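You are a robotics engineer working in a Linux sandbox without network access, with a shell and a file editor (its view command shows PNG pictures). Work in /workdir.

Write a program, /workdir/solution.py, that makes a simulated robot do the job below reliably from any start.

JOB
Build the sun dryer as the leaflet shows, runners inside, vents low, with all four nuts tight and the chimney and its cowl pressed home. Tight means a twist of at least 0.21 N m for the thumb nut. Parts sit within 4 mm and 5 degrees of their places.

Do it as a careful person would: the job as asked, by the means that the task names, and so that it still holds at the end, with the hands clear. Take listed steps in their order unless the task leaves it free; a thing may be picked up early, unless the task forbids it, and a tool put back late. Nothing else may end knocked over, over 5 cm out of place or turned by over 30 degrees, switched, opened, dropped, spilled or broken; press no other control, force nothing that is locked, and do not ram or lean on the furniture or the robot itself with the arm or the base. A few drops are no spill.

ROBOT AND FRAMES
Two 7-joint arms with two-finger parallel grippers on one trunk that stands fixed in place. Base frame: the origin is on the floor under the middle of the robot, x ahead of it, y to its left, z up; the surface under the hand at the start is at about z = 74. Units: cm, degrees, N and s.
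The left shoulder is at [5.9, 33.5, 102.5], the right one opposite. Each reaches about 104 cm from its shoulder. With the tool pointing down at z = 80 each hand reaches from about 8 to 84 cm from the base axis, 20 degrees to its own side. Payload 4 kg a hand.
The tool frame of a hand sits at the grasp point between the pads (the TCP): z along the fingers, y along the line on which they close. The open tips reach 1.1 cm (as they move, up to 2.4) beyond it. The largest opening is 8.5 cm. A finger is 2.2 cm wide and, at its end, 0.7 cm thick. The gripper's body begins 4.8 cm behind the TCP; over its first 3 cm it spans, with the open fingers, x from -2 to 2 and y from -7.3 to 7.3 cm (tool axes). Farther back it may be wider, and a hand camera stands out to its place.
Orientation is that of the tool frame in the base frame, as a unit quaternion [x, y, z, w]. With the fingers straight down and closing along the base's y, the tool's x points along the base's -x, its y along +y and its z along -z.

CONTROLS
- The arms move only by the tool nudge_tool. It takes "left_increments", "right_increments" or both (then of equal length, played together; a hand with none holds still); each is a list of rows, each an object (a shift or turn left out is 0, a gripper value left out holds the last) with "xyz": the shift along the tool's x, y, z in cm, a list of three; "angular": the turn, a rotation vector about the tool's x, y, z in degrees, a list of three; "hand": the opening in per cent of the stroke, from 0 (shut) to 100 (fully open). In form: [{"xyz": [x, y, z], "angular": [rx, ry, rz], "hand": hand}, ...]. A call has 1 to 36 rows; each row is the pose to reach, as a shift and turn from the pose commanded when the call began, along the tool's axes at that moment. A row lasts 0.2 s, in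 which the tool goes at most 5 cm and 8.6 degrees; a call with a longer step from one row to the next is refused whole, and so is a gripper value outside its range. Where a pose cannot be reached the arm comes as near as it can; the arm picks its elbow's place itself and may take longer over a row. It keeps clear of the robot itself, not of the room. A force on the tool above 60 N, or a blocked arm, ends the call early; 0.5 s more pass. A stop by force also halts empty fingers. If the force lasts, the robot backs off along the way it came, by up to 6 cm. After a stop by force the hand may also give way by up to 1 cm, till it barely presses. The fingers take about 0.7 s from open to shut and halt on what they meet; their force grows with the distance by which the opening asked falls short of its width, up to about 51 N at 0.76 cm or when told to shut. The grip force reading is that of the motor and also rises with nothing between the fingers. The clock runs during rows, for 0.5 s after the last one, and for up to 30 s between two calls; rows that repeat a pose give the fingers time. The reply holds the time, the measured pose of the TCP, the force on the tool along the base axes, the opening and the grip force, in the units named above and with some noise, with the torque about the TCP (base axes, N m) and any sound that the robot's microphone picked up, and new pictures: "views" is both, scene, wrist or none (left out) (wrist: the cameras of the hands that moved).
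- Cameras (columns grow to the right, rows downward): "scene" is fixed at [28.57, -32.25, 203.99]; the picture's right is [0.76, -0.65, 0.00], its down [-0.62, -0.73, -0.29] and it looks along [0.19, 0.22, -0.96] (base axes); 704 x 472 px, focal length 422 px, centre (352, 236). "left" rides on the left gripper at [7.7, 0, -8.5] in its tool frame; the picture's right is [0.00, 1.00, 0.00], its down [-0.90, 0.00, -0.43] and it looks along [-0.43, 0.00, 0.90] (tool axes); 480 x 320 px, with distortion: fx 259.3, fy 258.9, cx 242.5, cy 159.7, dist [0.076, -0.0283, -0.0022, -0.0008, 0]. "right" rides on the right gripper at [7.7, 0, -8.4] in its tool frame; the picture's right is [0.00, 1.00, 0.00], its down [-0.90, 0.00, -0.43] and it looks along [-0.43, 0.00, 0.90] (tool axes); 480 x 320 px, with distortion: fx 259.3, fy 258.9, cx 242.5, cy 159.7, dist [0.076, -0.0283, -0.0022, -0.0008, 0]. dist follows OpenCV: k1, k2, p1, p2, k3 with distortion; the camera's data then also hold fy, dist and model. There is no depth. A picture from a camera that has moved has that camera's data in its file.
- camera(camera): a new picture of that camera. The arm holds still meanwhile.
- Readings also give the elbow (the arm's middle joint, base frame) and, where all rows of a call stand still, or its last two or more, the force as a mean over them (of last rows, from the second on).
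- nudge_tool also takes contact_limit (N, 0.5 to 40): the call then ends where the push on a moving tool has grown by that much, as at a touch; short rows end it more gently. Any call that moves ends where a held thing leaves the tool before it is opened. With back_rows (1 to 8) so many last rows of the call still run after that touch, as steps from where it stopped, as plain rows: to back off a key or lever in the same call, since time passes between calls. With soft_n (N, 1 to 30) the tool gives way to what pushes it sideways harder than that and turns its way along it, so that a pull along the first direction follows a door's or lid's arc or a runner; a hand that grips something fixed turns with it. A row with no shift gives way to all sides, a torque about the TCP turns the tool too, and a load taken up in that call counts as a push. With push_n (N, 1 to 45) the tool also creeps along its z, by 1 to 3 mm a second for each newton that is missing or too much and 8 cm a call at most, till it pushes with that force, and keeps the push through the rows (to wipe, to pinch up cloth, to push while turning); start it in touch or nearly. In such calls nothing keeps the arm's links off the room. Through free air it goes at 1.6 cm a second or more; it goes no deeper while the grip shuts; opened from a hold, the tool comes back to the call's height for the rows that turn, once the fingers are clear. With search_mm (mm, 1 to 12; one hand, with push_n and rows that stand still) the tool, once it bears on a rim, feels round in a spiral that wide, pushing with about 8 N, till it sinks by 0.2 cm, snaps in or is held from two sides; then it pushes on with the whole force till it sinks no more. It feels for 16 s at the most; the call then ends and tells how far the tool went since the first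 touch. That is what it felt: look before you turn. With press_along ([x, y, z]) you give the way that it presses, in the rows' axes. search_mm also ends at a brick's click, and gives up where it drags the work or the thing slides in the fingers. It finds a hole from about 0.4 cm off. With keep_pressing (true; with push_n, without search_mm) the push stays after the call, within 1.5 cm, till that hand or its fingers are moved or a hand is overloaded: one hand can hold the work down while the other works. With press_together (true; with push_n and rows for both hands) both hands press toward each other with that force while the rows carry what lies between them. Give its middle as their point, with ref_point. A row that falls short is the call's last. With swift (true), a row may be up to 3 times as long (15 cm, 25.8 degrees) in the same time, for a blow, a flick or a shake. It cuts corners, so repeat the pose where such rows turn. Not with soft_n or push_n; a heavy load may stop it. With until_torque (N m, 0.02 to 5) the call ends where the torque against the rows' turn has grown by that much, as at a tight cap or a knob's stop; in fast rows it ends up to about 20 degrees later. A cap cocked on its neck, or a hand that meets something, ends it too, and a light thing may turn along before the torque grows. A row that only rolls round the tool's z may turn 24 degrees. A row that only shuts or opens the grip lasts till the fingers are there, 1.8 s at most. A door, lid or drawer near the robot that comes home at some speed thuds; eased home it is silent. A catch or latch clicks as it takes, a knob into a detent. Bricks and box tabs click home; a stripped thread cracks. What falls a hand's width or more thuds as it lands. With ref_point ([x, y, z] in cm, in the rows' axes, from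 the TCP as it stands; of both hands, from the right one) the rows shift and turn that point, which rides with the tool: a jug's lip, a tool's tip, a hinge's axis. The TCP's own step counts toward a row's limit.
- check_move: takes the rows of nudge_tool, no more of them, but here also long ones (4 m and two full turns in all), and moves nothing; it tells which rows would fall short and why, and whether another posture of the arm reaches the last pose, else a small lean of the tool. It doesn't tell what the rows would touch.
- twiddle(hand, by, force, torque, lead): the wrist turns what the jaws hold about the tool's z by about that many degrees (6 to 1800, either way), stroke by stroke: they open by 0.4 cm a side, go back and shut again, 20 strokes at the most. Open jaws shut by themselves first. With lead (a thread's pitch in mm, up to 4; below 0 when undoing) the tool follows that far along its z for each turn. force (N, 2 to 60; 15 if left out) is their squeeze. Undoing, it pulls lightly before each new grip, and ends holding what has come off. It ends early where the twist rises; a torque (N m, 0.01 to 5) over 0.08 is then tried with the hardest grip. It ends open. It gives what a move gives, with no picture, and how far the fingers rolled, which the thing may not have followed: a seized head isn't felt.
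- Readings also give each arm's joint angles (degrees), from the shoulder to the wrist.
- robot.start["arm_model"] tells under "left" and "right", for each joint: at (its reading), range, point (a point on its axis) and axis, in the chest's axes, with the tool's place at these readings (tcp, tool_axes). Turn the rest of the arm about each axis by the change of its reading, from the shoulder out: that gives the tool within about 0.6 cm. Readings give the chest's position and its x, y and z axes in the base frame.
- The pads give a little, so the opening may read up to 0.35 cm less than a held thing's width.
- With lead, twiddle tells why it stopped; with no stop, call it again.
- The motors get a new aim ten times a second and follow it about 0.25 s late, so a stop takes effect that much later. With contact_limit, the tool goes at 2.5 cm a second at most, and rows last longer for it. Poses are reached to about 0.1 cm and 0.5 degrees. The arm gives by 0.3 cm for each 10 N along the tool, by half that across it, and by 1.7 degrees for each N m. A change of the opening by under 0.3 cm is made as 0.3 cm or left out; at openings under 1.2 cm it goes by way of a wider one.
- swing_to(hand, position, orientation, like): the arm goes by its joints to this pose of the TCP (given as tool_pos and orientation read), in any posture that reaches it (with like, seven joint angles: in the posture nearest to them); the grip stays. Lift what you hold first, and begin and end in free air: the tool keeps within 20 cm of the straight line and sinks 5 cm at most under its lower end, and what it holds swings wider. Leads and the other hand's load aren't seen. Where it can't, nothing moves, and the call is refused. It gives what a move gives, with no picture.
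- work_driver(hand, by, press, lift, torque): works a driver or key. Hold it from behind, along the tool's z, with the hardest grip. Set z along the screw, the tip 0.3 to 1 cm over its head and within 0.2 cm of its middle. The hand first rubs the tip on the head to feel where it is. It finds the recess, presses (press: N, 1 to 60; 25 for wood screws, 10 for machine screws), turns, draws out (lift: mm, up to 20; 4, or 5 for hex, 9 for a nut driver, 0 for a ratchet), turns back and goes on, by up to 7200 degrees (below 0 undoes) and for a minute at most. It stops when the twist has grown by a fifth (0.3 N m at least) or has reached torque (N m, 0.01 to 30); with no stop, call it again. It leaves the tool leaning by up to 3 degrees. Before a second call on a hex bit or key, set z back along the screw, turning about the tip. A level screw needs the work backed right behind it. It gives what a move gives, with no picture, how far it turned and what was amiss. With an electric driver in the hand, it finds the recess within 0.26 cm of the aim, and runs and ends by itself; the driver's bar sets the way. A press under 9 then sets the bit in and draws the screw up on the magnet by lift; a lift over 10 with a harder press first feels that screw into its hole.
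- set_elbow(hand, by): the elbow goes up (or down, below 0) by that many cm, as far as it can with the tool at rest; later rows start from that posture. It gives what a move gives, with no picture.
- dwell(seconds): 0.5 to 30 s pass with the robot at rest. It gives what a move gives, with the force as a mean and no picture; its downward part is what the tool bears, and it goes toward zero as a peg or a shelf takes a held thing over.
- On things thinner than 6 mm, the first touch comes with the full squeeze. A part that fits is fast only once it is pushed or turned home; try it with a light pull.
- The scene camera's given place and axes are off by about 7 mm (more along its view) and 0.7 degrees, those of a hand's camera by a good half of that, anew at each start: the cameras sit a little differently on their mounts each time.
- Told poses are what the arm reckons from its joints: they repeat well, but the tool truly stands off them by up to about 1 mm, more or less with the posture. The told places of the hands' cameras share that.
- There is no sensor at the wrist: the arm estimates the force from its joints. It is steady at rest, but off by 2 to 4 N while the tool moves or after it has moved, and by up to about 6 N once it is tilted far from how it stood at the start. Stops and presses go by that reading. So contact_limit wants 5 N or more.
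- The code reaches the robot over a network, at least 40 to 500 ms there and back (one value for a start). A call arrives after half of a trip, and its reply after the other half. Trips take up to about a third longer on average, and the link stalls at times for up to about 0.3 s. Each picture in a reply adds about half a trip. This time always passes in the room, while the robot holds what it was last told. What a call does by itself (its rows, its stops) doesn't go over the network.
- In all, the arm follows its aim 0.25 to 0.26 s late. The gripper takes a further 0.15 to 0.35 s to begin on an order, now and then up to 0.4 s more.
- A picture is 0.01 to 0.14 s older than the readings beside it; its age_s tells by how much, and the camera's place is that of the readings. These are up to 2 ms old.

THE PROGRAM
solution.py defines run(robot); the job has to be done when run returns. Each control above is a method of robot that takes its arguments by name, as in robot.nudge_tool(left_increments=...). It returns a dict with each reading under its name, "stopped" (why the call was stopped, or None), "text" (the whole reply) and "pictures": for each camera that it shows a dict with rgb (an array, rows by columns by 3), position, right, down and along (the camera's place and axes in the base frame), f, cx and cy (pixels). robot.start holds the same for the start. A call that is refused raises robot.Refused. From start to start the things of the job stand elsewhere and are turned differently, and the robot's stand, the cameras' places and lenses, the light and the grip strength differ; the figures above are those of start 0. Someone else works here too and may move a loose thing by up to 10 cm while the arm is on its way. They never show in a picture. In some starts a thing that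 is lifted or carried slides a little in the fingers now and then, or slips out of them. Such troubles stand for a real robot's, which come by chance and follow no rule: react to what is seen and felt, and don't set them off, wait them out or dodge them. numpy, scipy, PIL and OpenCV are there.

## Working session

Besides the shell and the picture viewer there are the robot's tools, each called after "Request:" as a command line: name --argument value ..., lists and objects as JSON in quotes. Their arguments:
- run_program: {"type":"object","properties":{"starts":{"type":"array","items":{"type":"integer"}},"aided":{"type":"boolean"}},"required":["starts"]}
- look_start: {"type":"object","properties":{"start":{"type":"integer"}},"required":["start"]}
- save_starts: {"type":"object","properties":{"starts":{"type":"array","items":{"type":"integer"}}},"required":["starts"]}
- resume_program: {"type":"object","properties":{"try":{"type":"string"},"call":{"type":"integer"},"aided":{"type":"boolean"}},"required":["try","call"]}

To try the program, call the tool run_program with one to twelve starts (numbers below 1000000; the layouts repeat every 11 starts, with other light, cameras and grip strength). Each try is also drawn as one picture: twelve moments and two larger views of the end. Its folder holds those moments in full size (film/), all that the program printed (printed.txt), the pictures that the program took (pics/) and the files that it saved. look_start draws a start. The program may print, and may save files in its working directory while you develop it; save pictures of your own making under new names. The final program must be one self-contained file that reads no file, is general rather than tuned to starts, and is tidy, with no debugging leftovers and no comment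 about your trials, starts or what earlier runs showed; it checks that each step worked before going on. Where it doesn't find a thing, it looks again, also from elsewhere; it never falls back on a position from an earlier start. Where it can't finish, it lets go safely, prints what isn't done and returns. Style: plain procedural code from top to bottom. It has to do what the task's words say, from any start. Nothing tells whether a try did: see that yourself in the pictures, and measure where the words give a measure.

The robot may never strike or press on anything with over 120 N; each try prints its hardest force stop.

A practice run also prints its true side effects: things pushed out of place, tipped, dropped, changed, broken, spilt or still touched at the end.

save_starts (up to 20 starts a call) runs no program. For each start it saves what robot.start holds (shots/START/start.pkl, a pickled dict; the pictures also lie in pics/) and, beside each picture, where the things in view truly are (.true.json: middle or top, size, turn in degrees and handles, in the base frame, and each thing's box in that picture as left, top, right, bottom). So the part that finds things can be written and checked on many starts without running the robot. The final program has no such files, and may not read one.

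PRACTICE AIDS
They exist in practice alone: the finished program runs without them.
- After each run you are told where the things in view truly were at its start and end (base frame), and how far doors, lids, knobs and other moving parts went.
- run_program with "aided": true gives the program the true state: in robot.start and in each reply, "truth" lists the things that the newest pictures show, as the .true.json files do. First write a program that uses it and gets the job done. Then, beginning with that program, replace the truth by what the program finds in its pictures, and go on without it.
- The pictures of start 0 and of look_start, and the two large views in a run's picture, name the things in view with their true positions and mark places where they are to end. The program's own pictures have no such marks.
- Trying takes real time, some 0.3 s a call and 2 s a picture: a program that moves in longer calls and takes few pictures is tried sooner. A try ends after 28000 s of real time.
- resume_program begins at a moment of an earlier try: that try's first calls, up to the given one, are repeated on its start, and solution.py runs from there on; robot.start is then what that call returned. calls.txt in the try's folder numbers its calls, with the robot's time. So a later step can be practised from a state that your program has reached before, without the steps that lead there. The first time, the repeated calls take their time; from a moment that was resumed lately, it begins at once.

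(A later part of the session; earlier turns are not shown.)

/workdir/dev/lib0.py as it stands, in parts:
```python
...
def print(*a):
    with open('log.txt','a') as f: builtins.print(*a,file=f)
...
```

View /workdir/view/a.png

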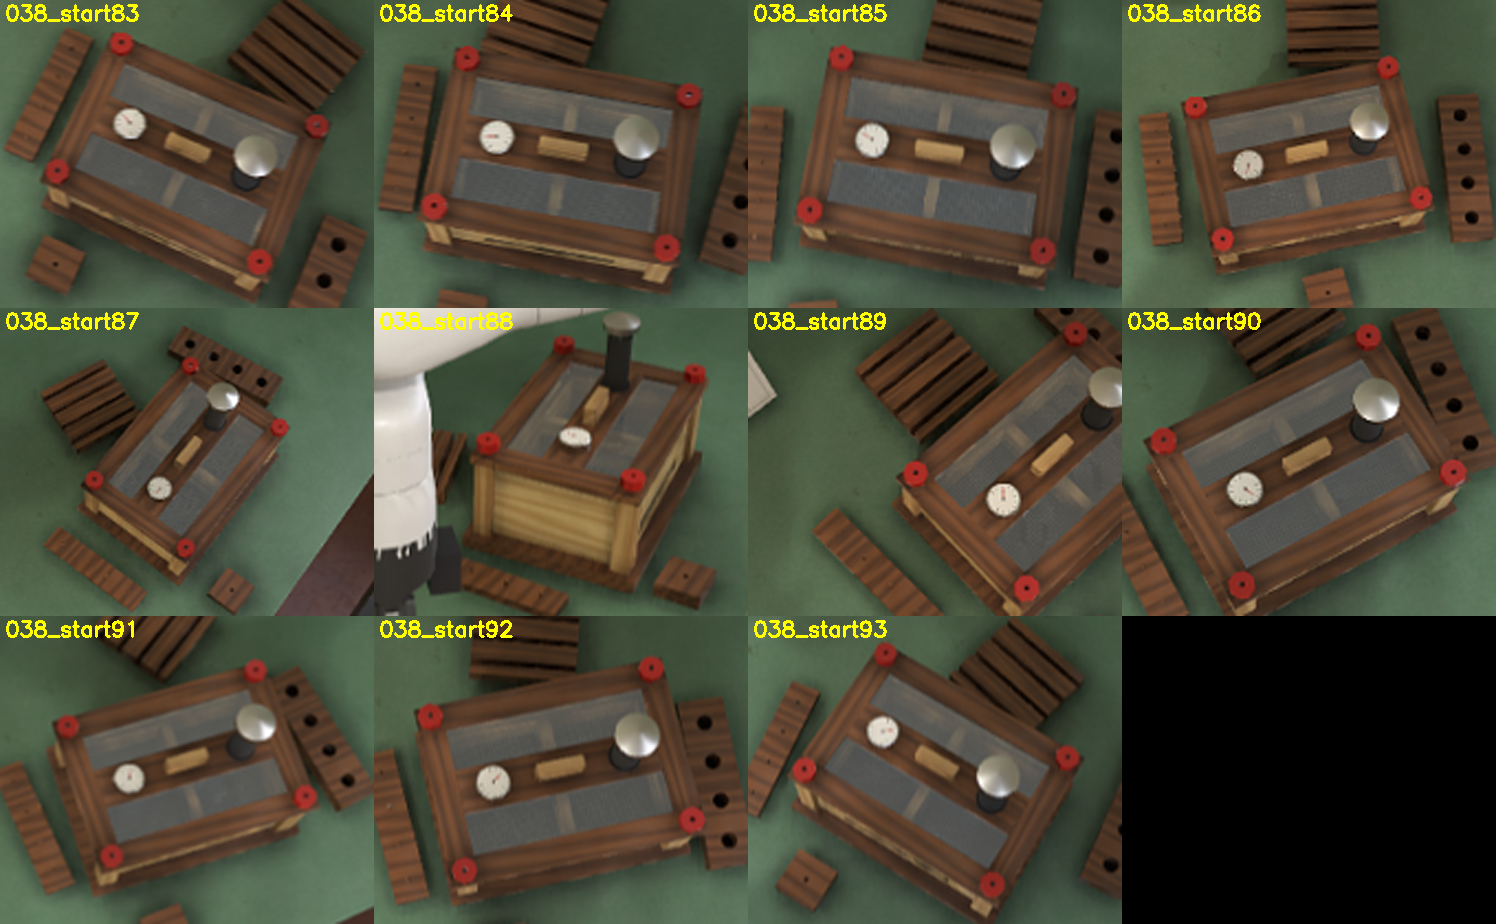

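```bash
cd /workdir && cmp solution.py dev/final_038.py && echo same; grep -n -i "twiddle" runs/038_start83/calls.txt | cut -c1-260 | head -20; grep -n "def tighten" -A48 solution.py | cut -c1-140; grep -n "def press_home" -A36 solution.py | cut -c1-140
```

```text
same
277:277 616.2 s twiddle
278:278 689.0 s twiddle
279:279 741.1 s twiddle
303:303 849.0 s twiddle
304:304 909.9 s twiddle
305:305 977.2 s twiddle
329:329 1075.6 s twiddle
330:330 1135.8 s twiddle
331:331 1204.1 s twiddle
358:358 1336.2 s twiddle
359:359 1398.6 s twiddle
360:360 1450.5 s twiddle
2012:def tighten(nut):
2013-    """Turns a nut that has been set on its stud, from straight above, till it bears the twist."""
2014-    width = GRIPS["nut"][2]
2015-    hand = reach_down(nut["pose"][:3, 3] + 4 * Z, width + SPARE)
2016-    measure_dryer([photo(hand)], [([nut], (0.1, 0.1, 0.1, 0.1, 0.1, 20))])
2017-    goal = frame(nut["pose"][:3, 3] + (0.45 + finger_tip(width)) * Z, -Z, tool_pose(hand)[:3, 0])
2018-    if move(hand, goal, step=0.45, contact_limit=9):
2019-        withdraw(hand, width + SPARE)
2020-        raise Trouble("the fingers met something on their way to the nut")
2021-    for _ in range(6):
2022-        stopped = spin_nut(hand, nut, 1080)
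2023-        if opening_of(hand) < width - 0.5:
2024-            nut["turned"] = 0
2025-            break
2026-        if stopped and bears_twist(hand):
2027-            if nut["turned"] > 0.6 * 360 * nut["proud"] / THREAD_PITCH:
2028-                nut["pose"] = raised(frame(nut["pose"][:3, 3], Z, tool_pose(hand)[:3, 0]), -nut.pop("proud"))
2029-                break
2030-            spin_nut(hand, nut, -360)  # it bound too early, so it sits askew on the thread
2031-    withdraw(hand, width + SPARE)
2032-    if "proud" in nut:
2033-        if nut["turned"] < 360:
2034-            check_again(nut, hand)
2035-        raise Trouble("the nut did not come tight")
2036-
2037-
2038-def press_home(thing):
2039-    """Presses on a push fit from above, with a finger on either side of its middle, till it is heard to snap in."""
2040-    if "snap" not in S["heard"]:
2041-        top = apply(thing["pose"], thing["shape"]["points"])[:, 2].max()
2042-        hand = reach_down(np.r_[thing["pose"][:2, 3], top + 2.5], 2.1)
2043-        above = tool_pose(hand)
2044-        if move(hand, raised(above, -4.5), step=0.3, contact_limit=6) and "snap" not in S["heard"]:
2045-            press(hand, PRESS_FORCE, rows=8)
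2046-        follow(hand, [above, raised(above, 3)])
2047-        if "snap" not in S["heard"]:
2048-            check_again(thing, hand)
2049-            raise Trouble(f"the {thing['kind']} did not snap in")
2050-    thing["pose"] = raised(thing["pose"], -thing.pop("proud"))
2051-
2052-
2053-# ---------------------------------------------------------------- sliding a thing out of a tight spot
2054-
2055-def slides(thing):
2056-    """The shifts by which the thing can be slid over what it lies on."""
2057-    others, middle = without(S["things"], [thing]), middle_of([thing])
2058-
2059-    def gap(way):
2060-        pose = shift(way + 0.4 * Z) @ thing["pose"]
2038:def press_home(thing):
2039-    """Presses on a push fit from above, with a finger on either side of its middle, till it is heard to snap in."""
2040-    if "snap" not in S["heard"]:
2041-        top = apply(thing["pose"], thing["shape"]["points"])[:, 2].max()
2042-        hand = reach_down(np.r_[thing["pose"][:2, 3], top + 2.5], 2.1)
2043-        above = tool_pose(hand)
2044-        if move(hand, raised(above, -4.5), step=0.3, contact_limit=6) and "snap" not in S["heard"]:
2045-            press(hand, PRESS_FORCE, rows=8)
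2046-        follow(hand, [above, raised(above, 3)])
2047-        if "snap" not in S["heard"]:
2048-            check_again(thing, hand)
2049-            raise Trouble(f"the {thing['kind']} did not snap in")
2050-    thing["pose"] = raised(thing["pose"], -thing.pop("proud"))
2051-
2052-
2053-# ---------------------------------------------------------------- sliding a thing out of a tight spot
2054-
2055-def slides(thing):
2056-    """The shifts by which the thing can be slid over what it lies on."""
2057-    others, middle = without(S["things"], [thing]), middle_of([thing])
2058-
2059-    def gap(way):
2060-        pose = shift(way + 0.4 * Z) @ thing["pose"]
2061-        return min(gap_between(pose, thing["shape"], where(other), other["shape"]) for other in others)
2062-    for way in np.array(EIGHT_WAYS) @ S["base"]["pose"][:3, :3].T:
2063-        for distance in range(2, 15, 2):
2064-            ahead = middle + (distance + 1) * way
2065-            level = abs(floor_under(ahead, others) - floor_under(middle, others)) < 0.3
2066-            if not level or inside_table(ahead) < 3 or gap(distance * way) < min(gap(0 * way), 0.3) - 0.1:
2067-                break
2068-            yield distance * way
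2069-
2070-
2071-def cost_after(thing, way):
2072-    """How awkward the thing is to take once it has been slid that way."""
2073-    start, thing["pose"] = thing["pose"], shift(way) @ thing["pose"]
2074-    best = best_pick(thing, 0.25)
```

View /workdir/runs/038_start86/film.png

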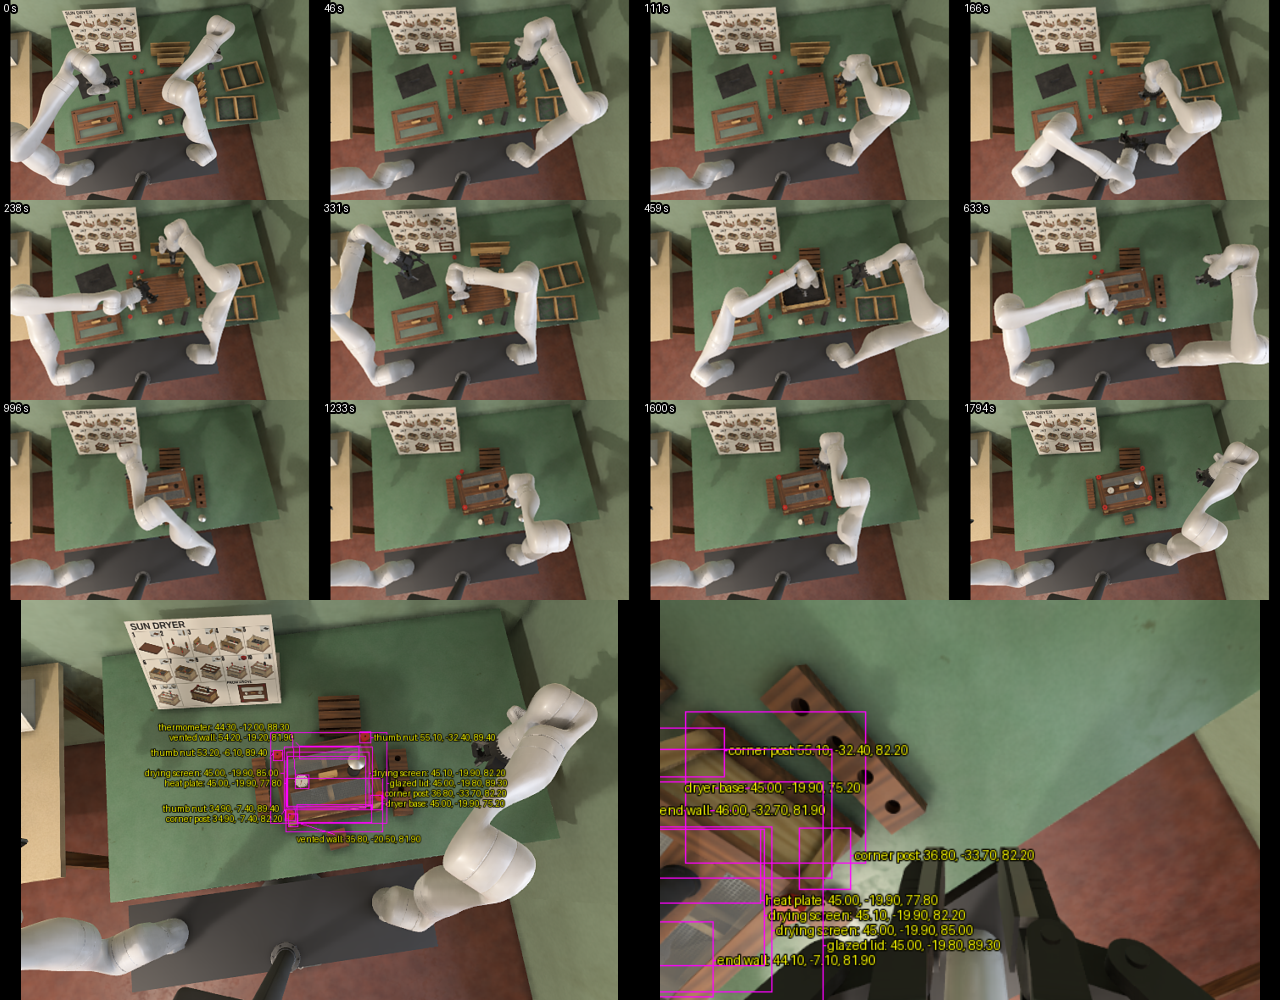

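```bash
cd /workdir; grep -n "def bears_twist" -A22 solution.py | cut -c1-140; grep -n "def spin_nut" -A16 solution.py | cut -c1-140; grep -n "TWIST\|TIGHT" solution.py | head -5; for s in 83 85 86 88 92 93; do echo "== $s"; cat runs/038_start$s/printed.txt | head -8; grep -v "nudge_tool$\|twiddle$\|camera$\|check_move$\|swing_to$" runs/038_start$s/calls.txt | cut -c1-160 | head -8; done; ls runs/038_start85/pics | wc -l; ls runs/038_start85/pics | head -6
```

```text
1995:def bears_twist(hand):
1996-    """Grips hard and turns on in small steps. Says whether the nut holds against that as a tight one does."""
1997-    idle = command("dwell", seconds=0.5)[hand + "_wrist_torque"][2]
1998-    set_opening(hand, 0)
1999-    step = {hand + "_increments": [{"angular": [0, 0, 3]}] * 4}
2000-    return any(command("nudge_tool", **step)[hand + "_wrist_torque"][2] - idle > NUT_TIGHT for _ in range(4))
2001-
2002-
2003-def spin_nut(hand, nut, degrees):
2004-    """Turns the nut by up to so many degrees and keeps count of them. Gives the reason if it stopped early."""
2005-    sign = int(np.sign(degrees))
2006-    torque = NUT_TORQUE if sign > 0 else 2 * NUT_TORQUE
2007-    reply = command("twiddle", hand=hand, by=degrees, lead=10 * sign * THREAD_PITCH, torque=torque)
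2008-    nut["turned"] = nut.get("turned", 0) + sign * abs(reply["fingers rolled"])
2009-    return reply["stopped"]
2010-
2011-
2012-def tighten(nut):
2013-    """Turns a nut that has been set on its stud, from straight above, till it bears the twist."""
2014-    width = GRIPS["nut"][2]
2015-    hand = reach_down(nut["pose"][:3, 3] + 4 * Z, width + SPARE)
2016-    measure_dryer([photo(hand)], [([nut], (0.1, 0.1, 0.1, 0.1, 0.1, 20))])
2017-    goal = frame(nut["pose"][:3, 3] + (0.45 + finger_tip(width)) * Z, -Z, tool_pose(hand)[:3, 0])
2003:def spin_nut(hand, nut, degrees):
2004-    """Turns the nut by up to so many degrees and keeps count of them. Gives the reason if it stopped early."""
2005-    sign = int(np.sign(degrees))
2006-    torque = NUT_TORQUE if sign > 0 else 2 * NUT_TORQUE
2007-    reply = command("twiddle", hand=hand, by=degrees, lead=10 * sign * THREAD_PITCH, torque=torque)
2008-    nut["turned"] = nut.get("turned", 0) + sign * abs(reply["fingers rolled"])
2009-    return reply["stopped"]
2010-
2011-
2012-def tighten(nut):
2013-    """Turns a nut that has been set on its stud, from straight above, till it bears the twist."""
2014-    width = GRIPS["nut"][2]
2015-    hand = reach_down(nut["pose"][:3, 3] + 4 * Z, width + SPARE)
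2016-    measure_dryer([photo(hand)], [([nut], (0.1, 0.1, 0.1, 0.1, 0.1, 20))])
2017-    goal = frame(nut["pose"][:3, 3] + (0.45 + finger_tip(width)) * Z, -Z, tool_pose(hand)[:3, 0])
2018-    if move(hand, goal, step=0.45, contact_limit=9):
2019-        withdraw(hand, width + SPARE)
1851:NUT_TORQUE, NUT_TIGHT, THREAD_PITCH, PRESS_FORCE = 0.4, 0.28, 0.1, 45
2000:    return any(command("nudge_tool", **step)[hand + "_wrist_torque"][2] - idle > NUT_TIGHT for _ in range(4))
== 83
the fingers met something on their way to the screen
the screen was not where it had been
The sun dryer is built.
280 742.1 s dwell
306 978.3 s dwell
332 1205.1 s dwell
361 1451.6 s dwell
== 85
the fingers closed to 0.0 cm on the screen
the screen was not where it had been
the nut does not sit right
the nut was not where it had been
The sun dryer is built.
282 731.7 s dwell
307 956.1 s dwell
378 1294.4 s dwell
404 1523.3 s dwell
== 86
the vented wall did not go in
the nut did not go in
the fingers closed to 0.0 cm on the nut
the nut was not where it had been
The sun dryer is built.
297 841.6 s dwell
339 1114.5 s dwell
367 1365.7 s dwell
395 1600.9 s dwell
== 88
the post has to be taken in another way
the end wall did not go in
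the end wall did not go in
the left hand cannot get out of the way
the fingers met something on their way to the screen
the screen was not where it had been
The sun dryer is built.
307 806.6 s dwell
334 1027.3 s dwell
360 1247.4 s dwell
387 1482.7 s dwell
== 92
the fingers closed to 0.0 cm on the nut
the nut was not where it had been
The sun dryer is built.
281 772.8 s dwell
307 1013.6 s dwell
342 1251.0 s dwell
396 1533.8 s dwell
== 93
the nut does not sit right
The sun dryer is built.
286 812.1 s dwell
313 1046.5 s dwell
359 1312.5 s dwell
390 1560.5 s dwell
234
000_left.json
000_left.png
000_right.json
000_right.png
000_scene.json
000_scene.png
```

```bash
cd /workdir && cat > dev/sheet.py <<'E'
import cv2,numpy as np,sys,glob,os
run,lo,hi,out=sys.argv[1],int(sys.argv[2]),int(sys.argv[3]),sys.argv[4]
fs=[f for f in sorted(glob.glob(f'/workdir/runs/{run}/pics/*.png')) if lo<=int(os.path.basename(f).split('_')[0])<=hi]
print([os.path.basename(f)[:-4] for f in fs])
ims=[]
for f in fs[:20]:
    im=cv2.resize(cv2.imread(f),(360,240),interpolation=cv2.INTER_AREA); cv2.putText(im,os.path.basename(f)[:-4],(5,18),0,0.6,(0,255,255),2); ims.append(im)
while len(ims)%4: ims.append(ims[0]*0)
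cv2.imwrite(out,np.vstack([np.hstack(ims[i:i+4]) for i in range(0,len(ims),4)]))
E
ls runs/038_start85/pics | grep png | tail -62 | tr '\n' ' '; echo; sed -n 308,378p runs/038_start85/calls.txt | awk '{printf "%s:%s ",$1,$4}'; echo;  ls runs/038_start93/pics | grep png | tail -45 | tr '\n' ' '; echo; sed -n 314,360p runs/038_start93/calls.txt | awk '{printf "%s:%s ",$1,$4}'; grep -n "does not sit right" -B14 -A4 solution.py | cut -c1-130
```

```text
219_right.png 227_left.png 229_right.png 236_right.png 244_right.png 246_left.png 249_left.png 254_right.png 257_right.png 260_right.png 262_right.png 265_right.png 271_right.png 273_left.png 276_left.png 280_right.png 283_left.png 290_left.png 292_right.png 295_right.png 300_left.png 302_left.png 308_left.png 315_left.png 318_left.png 332_left.png 338_left.png 344_left.png 346_left.png 363_right.png 370_right.png 373_left.png 380_right.png 382_right.png 384_right.png 387_left.png 389_left.png 391_left.png 393_right.png 398_left.png 405_right.png 414_right.png 420_right.png 422_right.png 435_left.png 442_left.png 448_left.png 450_left.png 463_left.png 469_left.png 471_right.png 477_left.png 488_right.png 496_left.png 508_right.png 518_right.png 520_left.png 526_right.png 529_right.png 535_right.png 537_left.png 543_right.png 
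308:nudge_tool 309:nudge_tool 310:nudge_tool 311:nudge_tool 312:nudge_tool 313:nudge_tool 314:nudge_tool 315:nudge_tool 316:camera 317:nudge_tool 318:nudge_tool 319:nudge_tool 320:nudge_tool 321:nudge_tool 322:nudge_tool 323:camera 324:nudge_tool 325:nudge_tool 326:camera 327:nudge_tool 328:nudge_tool 329:nudge_tool 330:nudge_tool 331:nudge_tool 332:camera 333:nudge_tool 334:camera 335:nudge_tool 336:camera 337:nudge_tool 338:nudge_tool 339:camera 340:nudge_tool 341:camera 342:nudge_tool 343:camera 344:nudge_tool 345:camera 346:nudge_tool 347:nudge_tool 348:nudge_tool 349:camera 350:nudge_tool 351:nudge_tool 352:nudge_tool 353:nudge_tool 354:nudge_tool 355:nudge_tool 356:camera 357:nudge_tool 358:nudge_tool 359:nudge_tool 360:nudge_tool 361:nudge_tool 362:nudge_tool 363:nudge_tool 364:nudge_tool 365:camera 366:nudge_tool 367:nudge_tool 368:nudge_tool 369:nudge_tool 370:nudge_tool 371:camera 372:nudge_tool 373:camera 374:nudge_tool 375:twiddle 376:twiddle 377:twiddle 378:dwell 
261_left.png 265_right.png 267_right.png 274_right.png 276_left.png 279_left.png 283_right.png 285_left.png 293_left.png 295_right.png 298_right.png 302_left.png 306_right.png 312_right.png 318_right.png 320_right.png 335_left.png 341_left.png 347_left.png 352_left.png 367_right.png 373_right.png 380_right.png 383_right.png 386_right.png 388_right.png 394_right.png 400_right.png 402_right.png 418_left.png 424_left.png 431_left.png 435_left.png 451_right.png 458_right.png 460_left.png 466_right.png 475_left.png 482_left.png 484_right.png 491_left.png 493_right.png 500_right.png 502_left.png 508_right.png 
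314:nudge_tool 315:nudge_tool 316:nudge_tool 317:nudge_tool 318:nudge_tool 319:nudge_tool 320:camera 321:nudge_tool 322:nudge_tool 323:nudge_tool 324:nudge_tool 325:nudge_tool 326:camera 327:nudge_tool 328:nudge_tool 329:nudge_tool 330:nudge_tool 331:nudge_tool 332:nudge_tool 333:camera 334:nudge_tool 335:camera 336:nudge_tool 337:nudge_tool 338:camera 339:nudge_tool 340:camera 341:nudge_tool 342:nudge_tool 343:nudge_tool 344:nudge_tool 345:nudge_tool 346:camera 347:nudge_tool 348:nudge_tool 349:nudge_tool 350:nudge_tool 351:nudge_tool 352:camera 353:nudge_tool 354:camera 355:nudge_tool 356:twiddle 357:twiddle 358:twiddle 359:dwell 360:nudge_tool 2159-    thing = next((part for part in loose(kind) if part.get("hand")), None) or fetch(kind, task)
2160-    for _ in range(4):
2161-        if way := placing(thing["hand"], thing, inv(thing["pose"]), thing["width"], task, slack=10):
2162-            break
2163-        hand_over(thing, task)
2164-    else:
2165-        raise Trouble(f"the {kind} cannot be brought into a grasp that serves")
2166-    hand, place, thing["target"] = thing["hand"], inv(host["pose"]) @ way[1], way[1]
2167-    travel(hand, raised(way[1] @ inv(thing["pose"]), entry - proud + HOVER))
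2168-    measure_in_hand(thing, host, way[1])
2169-    lower(thing, host["pose"] @ place, entry - proud)
2170-    let_go(thing)
2171-    if not confirm(thing, host["pose"] @ place, hand):
2172-        thing["stray"] = True
2173:        raise Trouble(f"the {kind} does not sit right")
2174-
2175-
2176-def take_stock():
2177-    """Looks for a thing that has left the fingers: in its place, if it was right over that, and else round about."""
```

```bash
cd /workdir && python3 dev/sheet.py 038_start85 335 425 view/a.png; python3 dev/sheet.py 038_start93 360 403 view/b.png
```

```text
['338_left', '344_left', '346_left', '363_right', '370_right', '373_left', '380_right', '382_right', '384_right', '387_left', '389_left', '391_left', '393_right', '398_left', '405_right', '414_right', '420_right', '422_right']
['367_right', '373_right', '380_right', '383_right', '386_right', '388_right', '394_right', '400_right', '402_right']
```

View /workdir/view/a.png

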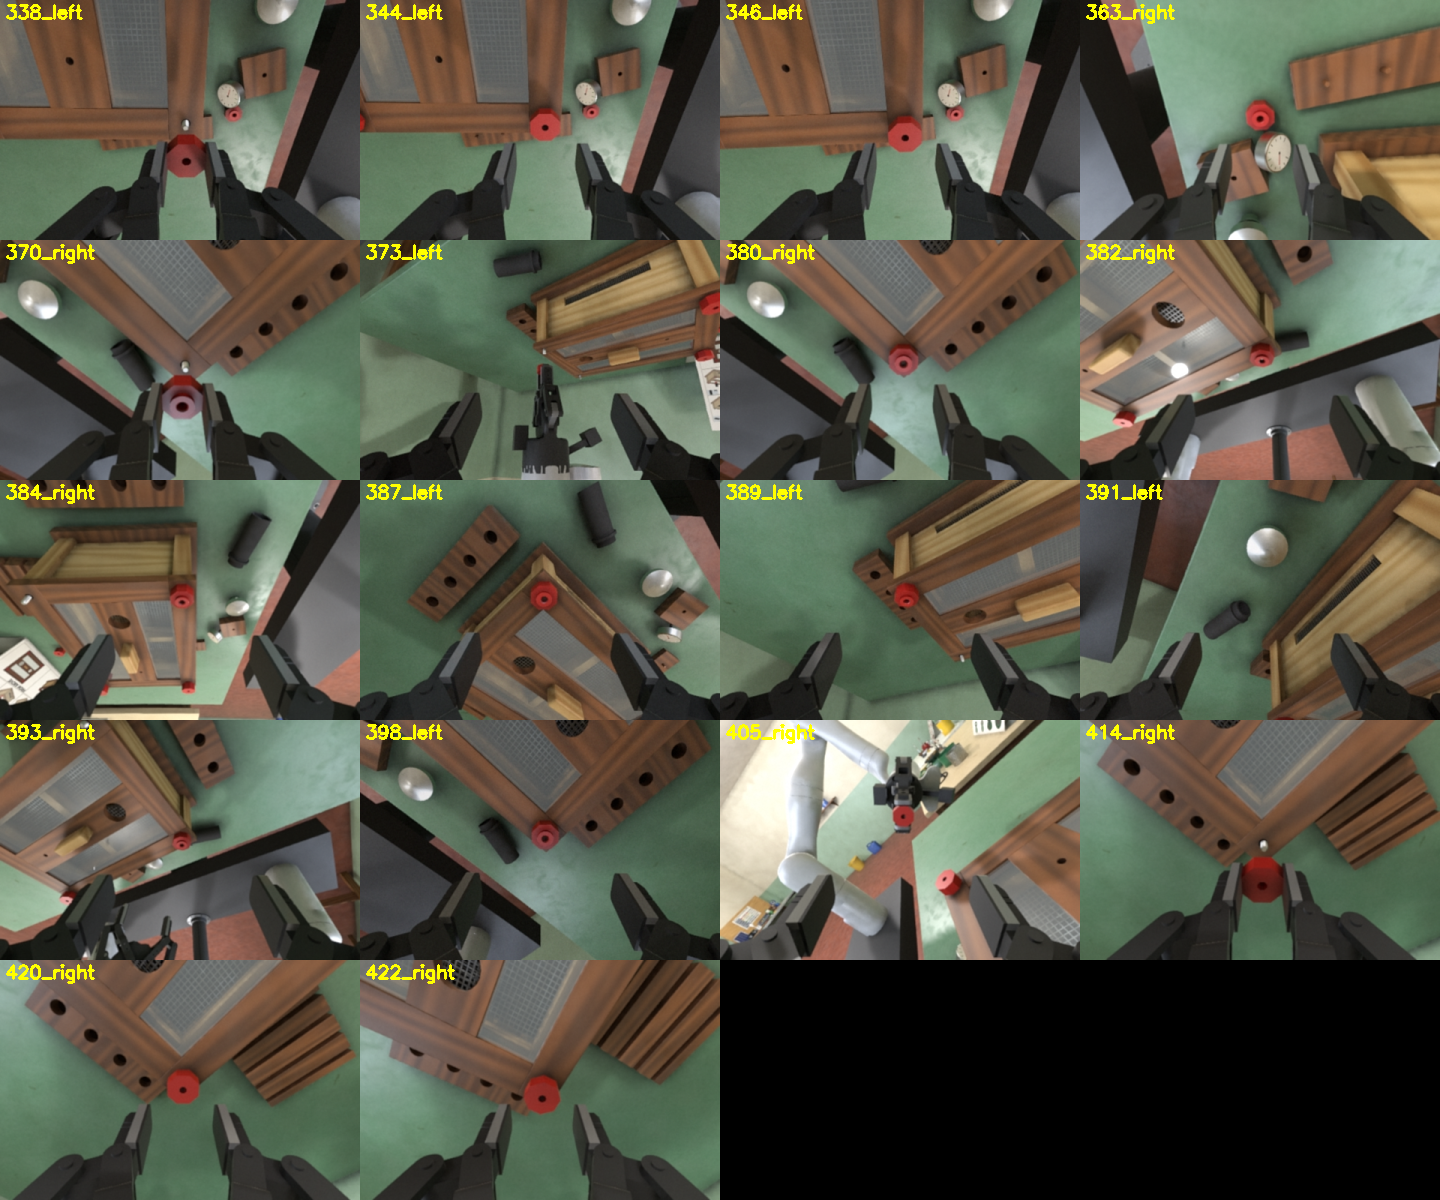

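View /workdir/view/b.png

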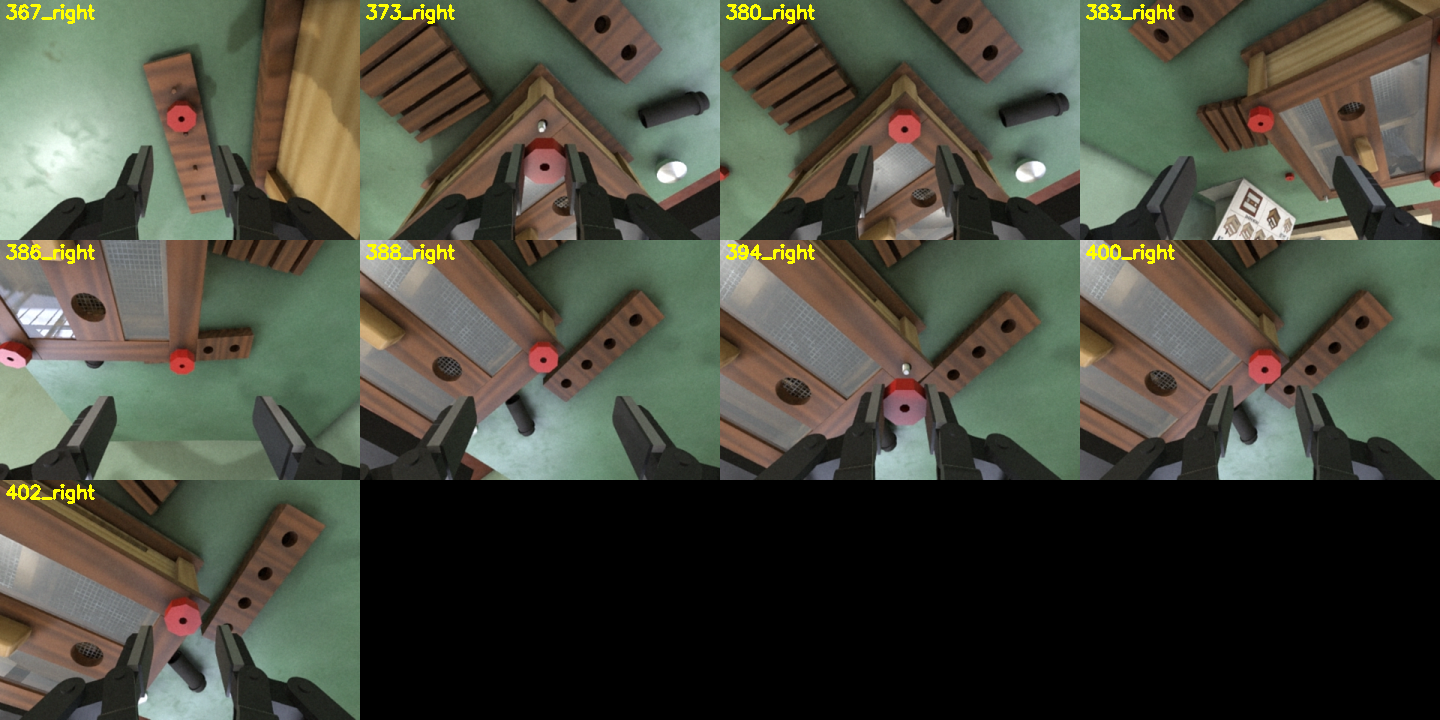

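```bash
cd /workdir && cmp solution.py runs/038_start93/solution.py && echo "tested file = final file"; grep -n -i -E "truth|debug|pickle|imwrite|\bopen\(|trial|TODO|start [0-9]|run [0-9]" solution.py | head; python3 -m py_compile solution.py && echo compiles; for s in 33 34 35 36 37 38; do echo "-- $s: $(tail -n 3 runs/024_start$s/printed.txt | tr '\n' '|' | cut -c1-260)"; done; echo "-- 82: $(tail -n 3 runs/035_start82/printed.txt | tr '\n' '|' | cut -c1-260)"; grep -l -i "slip\|left the fingers\|lost" runs/038_start*/printed.txt
```

```text
tested file = final file
707:    trials = [{**thing, "pose": pose} for pose in variants(thing)]
708:    for trial in trials:
709:        fit(shots, [([trial], play_of(thing))], without(S["things"], [thing]), reaches)
710:    thing.update(max(trials, key=lambda trial: merit(trial) + 3 * (trial is trials[0])))
727:            trial = [{**thing, "pose": move @ thing["pose"]} for thing in start]
728:            if len(trial) > 1:
729:                fit(shots, [(trial, (1, 1, 0.005, 0.1, 0.1, 4))], known, (9, 7, 5, 3, 2, 1.5))
730:                if not trial[0].get("placed"):
731:                    fit(shots, [([thing], (0.1, 0.1, 0.005, 2, 2, 0.5)) for thing in trial], known, (4, 3, 2, 1.5))
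733:                measure(shots, trial[0], (9, 7, 5, 3, 2, 1.5))
compiles
-- 33: the end wall did not go in|the nut did not come tight|The sun dryer is built.|
-- 34: the vented wall did not go in|the lid has left the fingers|The sun dryer is built.|
-- 35: the post did not go in|the screen did not go in|The sun dryer is built.|
-- 36: the nut did not go in|the nut did not go in|Not built in: nut, nut, nut, nut, chimney, thermometer, cowl|
-- 37: the screen did not go in|the nut was not where it had been|The sun dryer is built.|
-- 38: there is no way to take the nut to its place|there is no way to take the nut to its place|Not built in: nut, chimney, thermometer, cowl|
-- 82: the chimney did not snap in|the chimney did not snap in|Not built in: chimney, thermometer, cowl|
```

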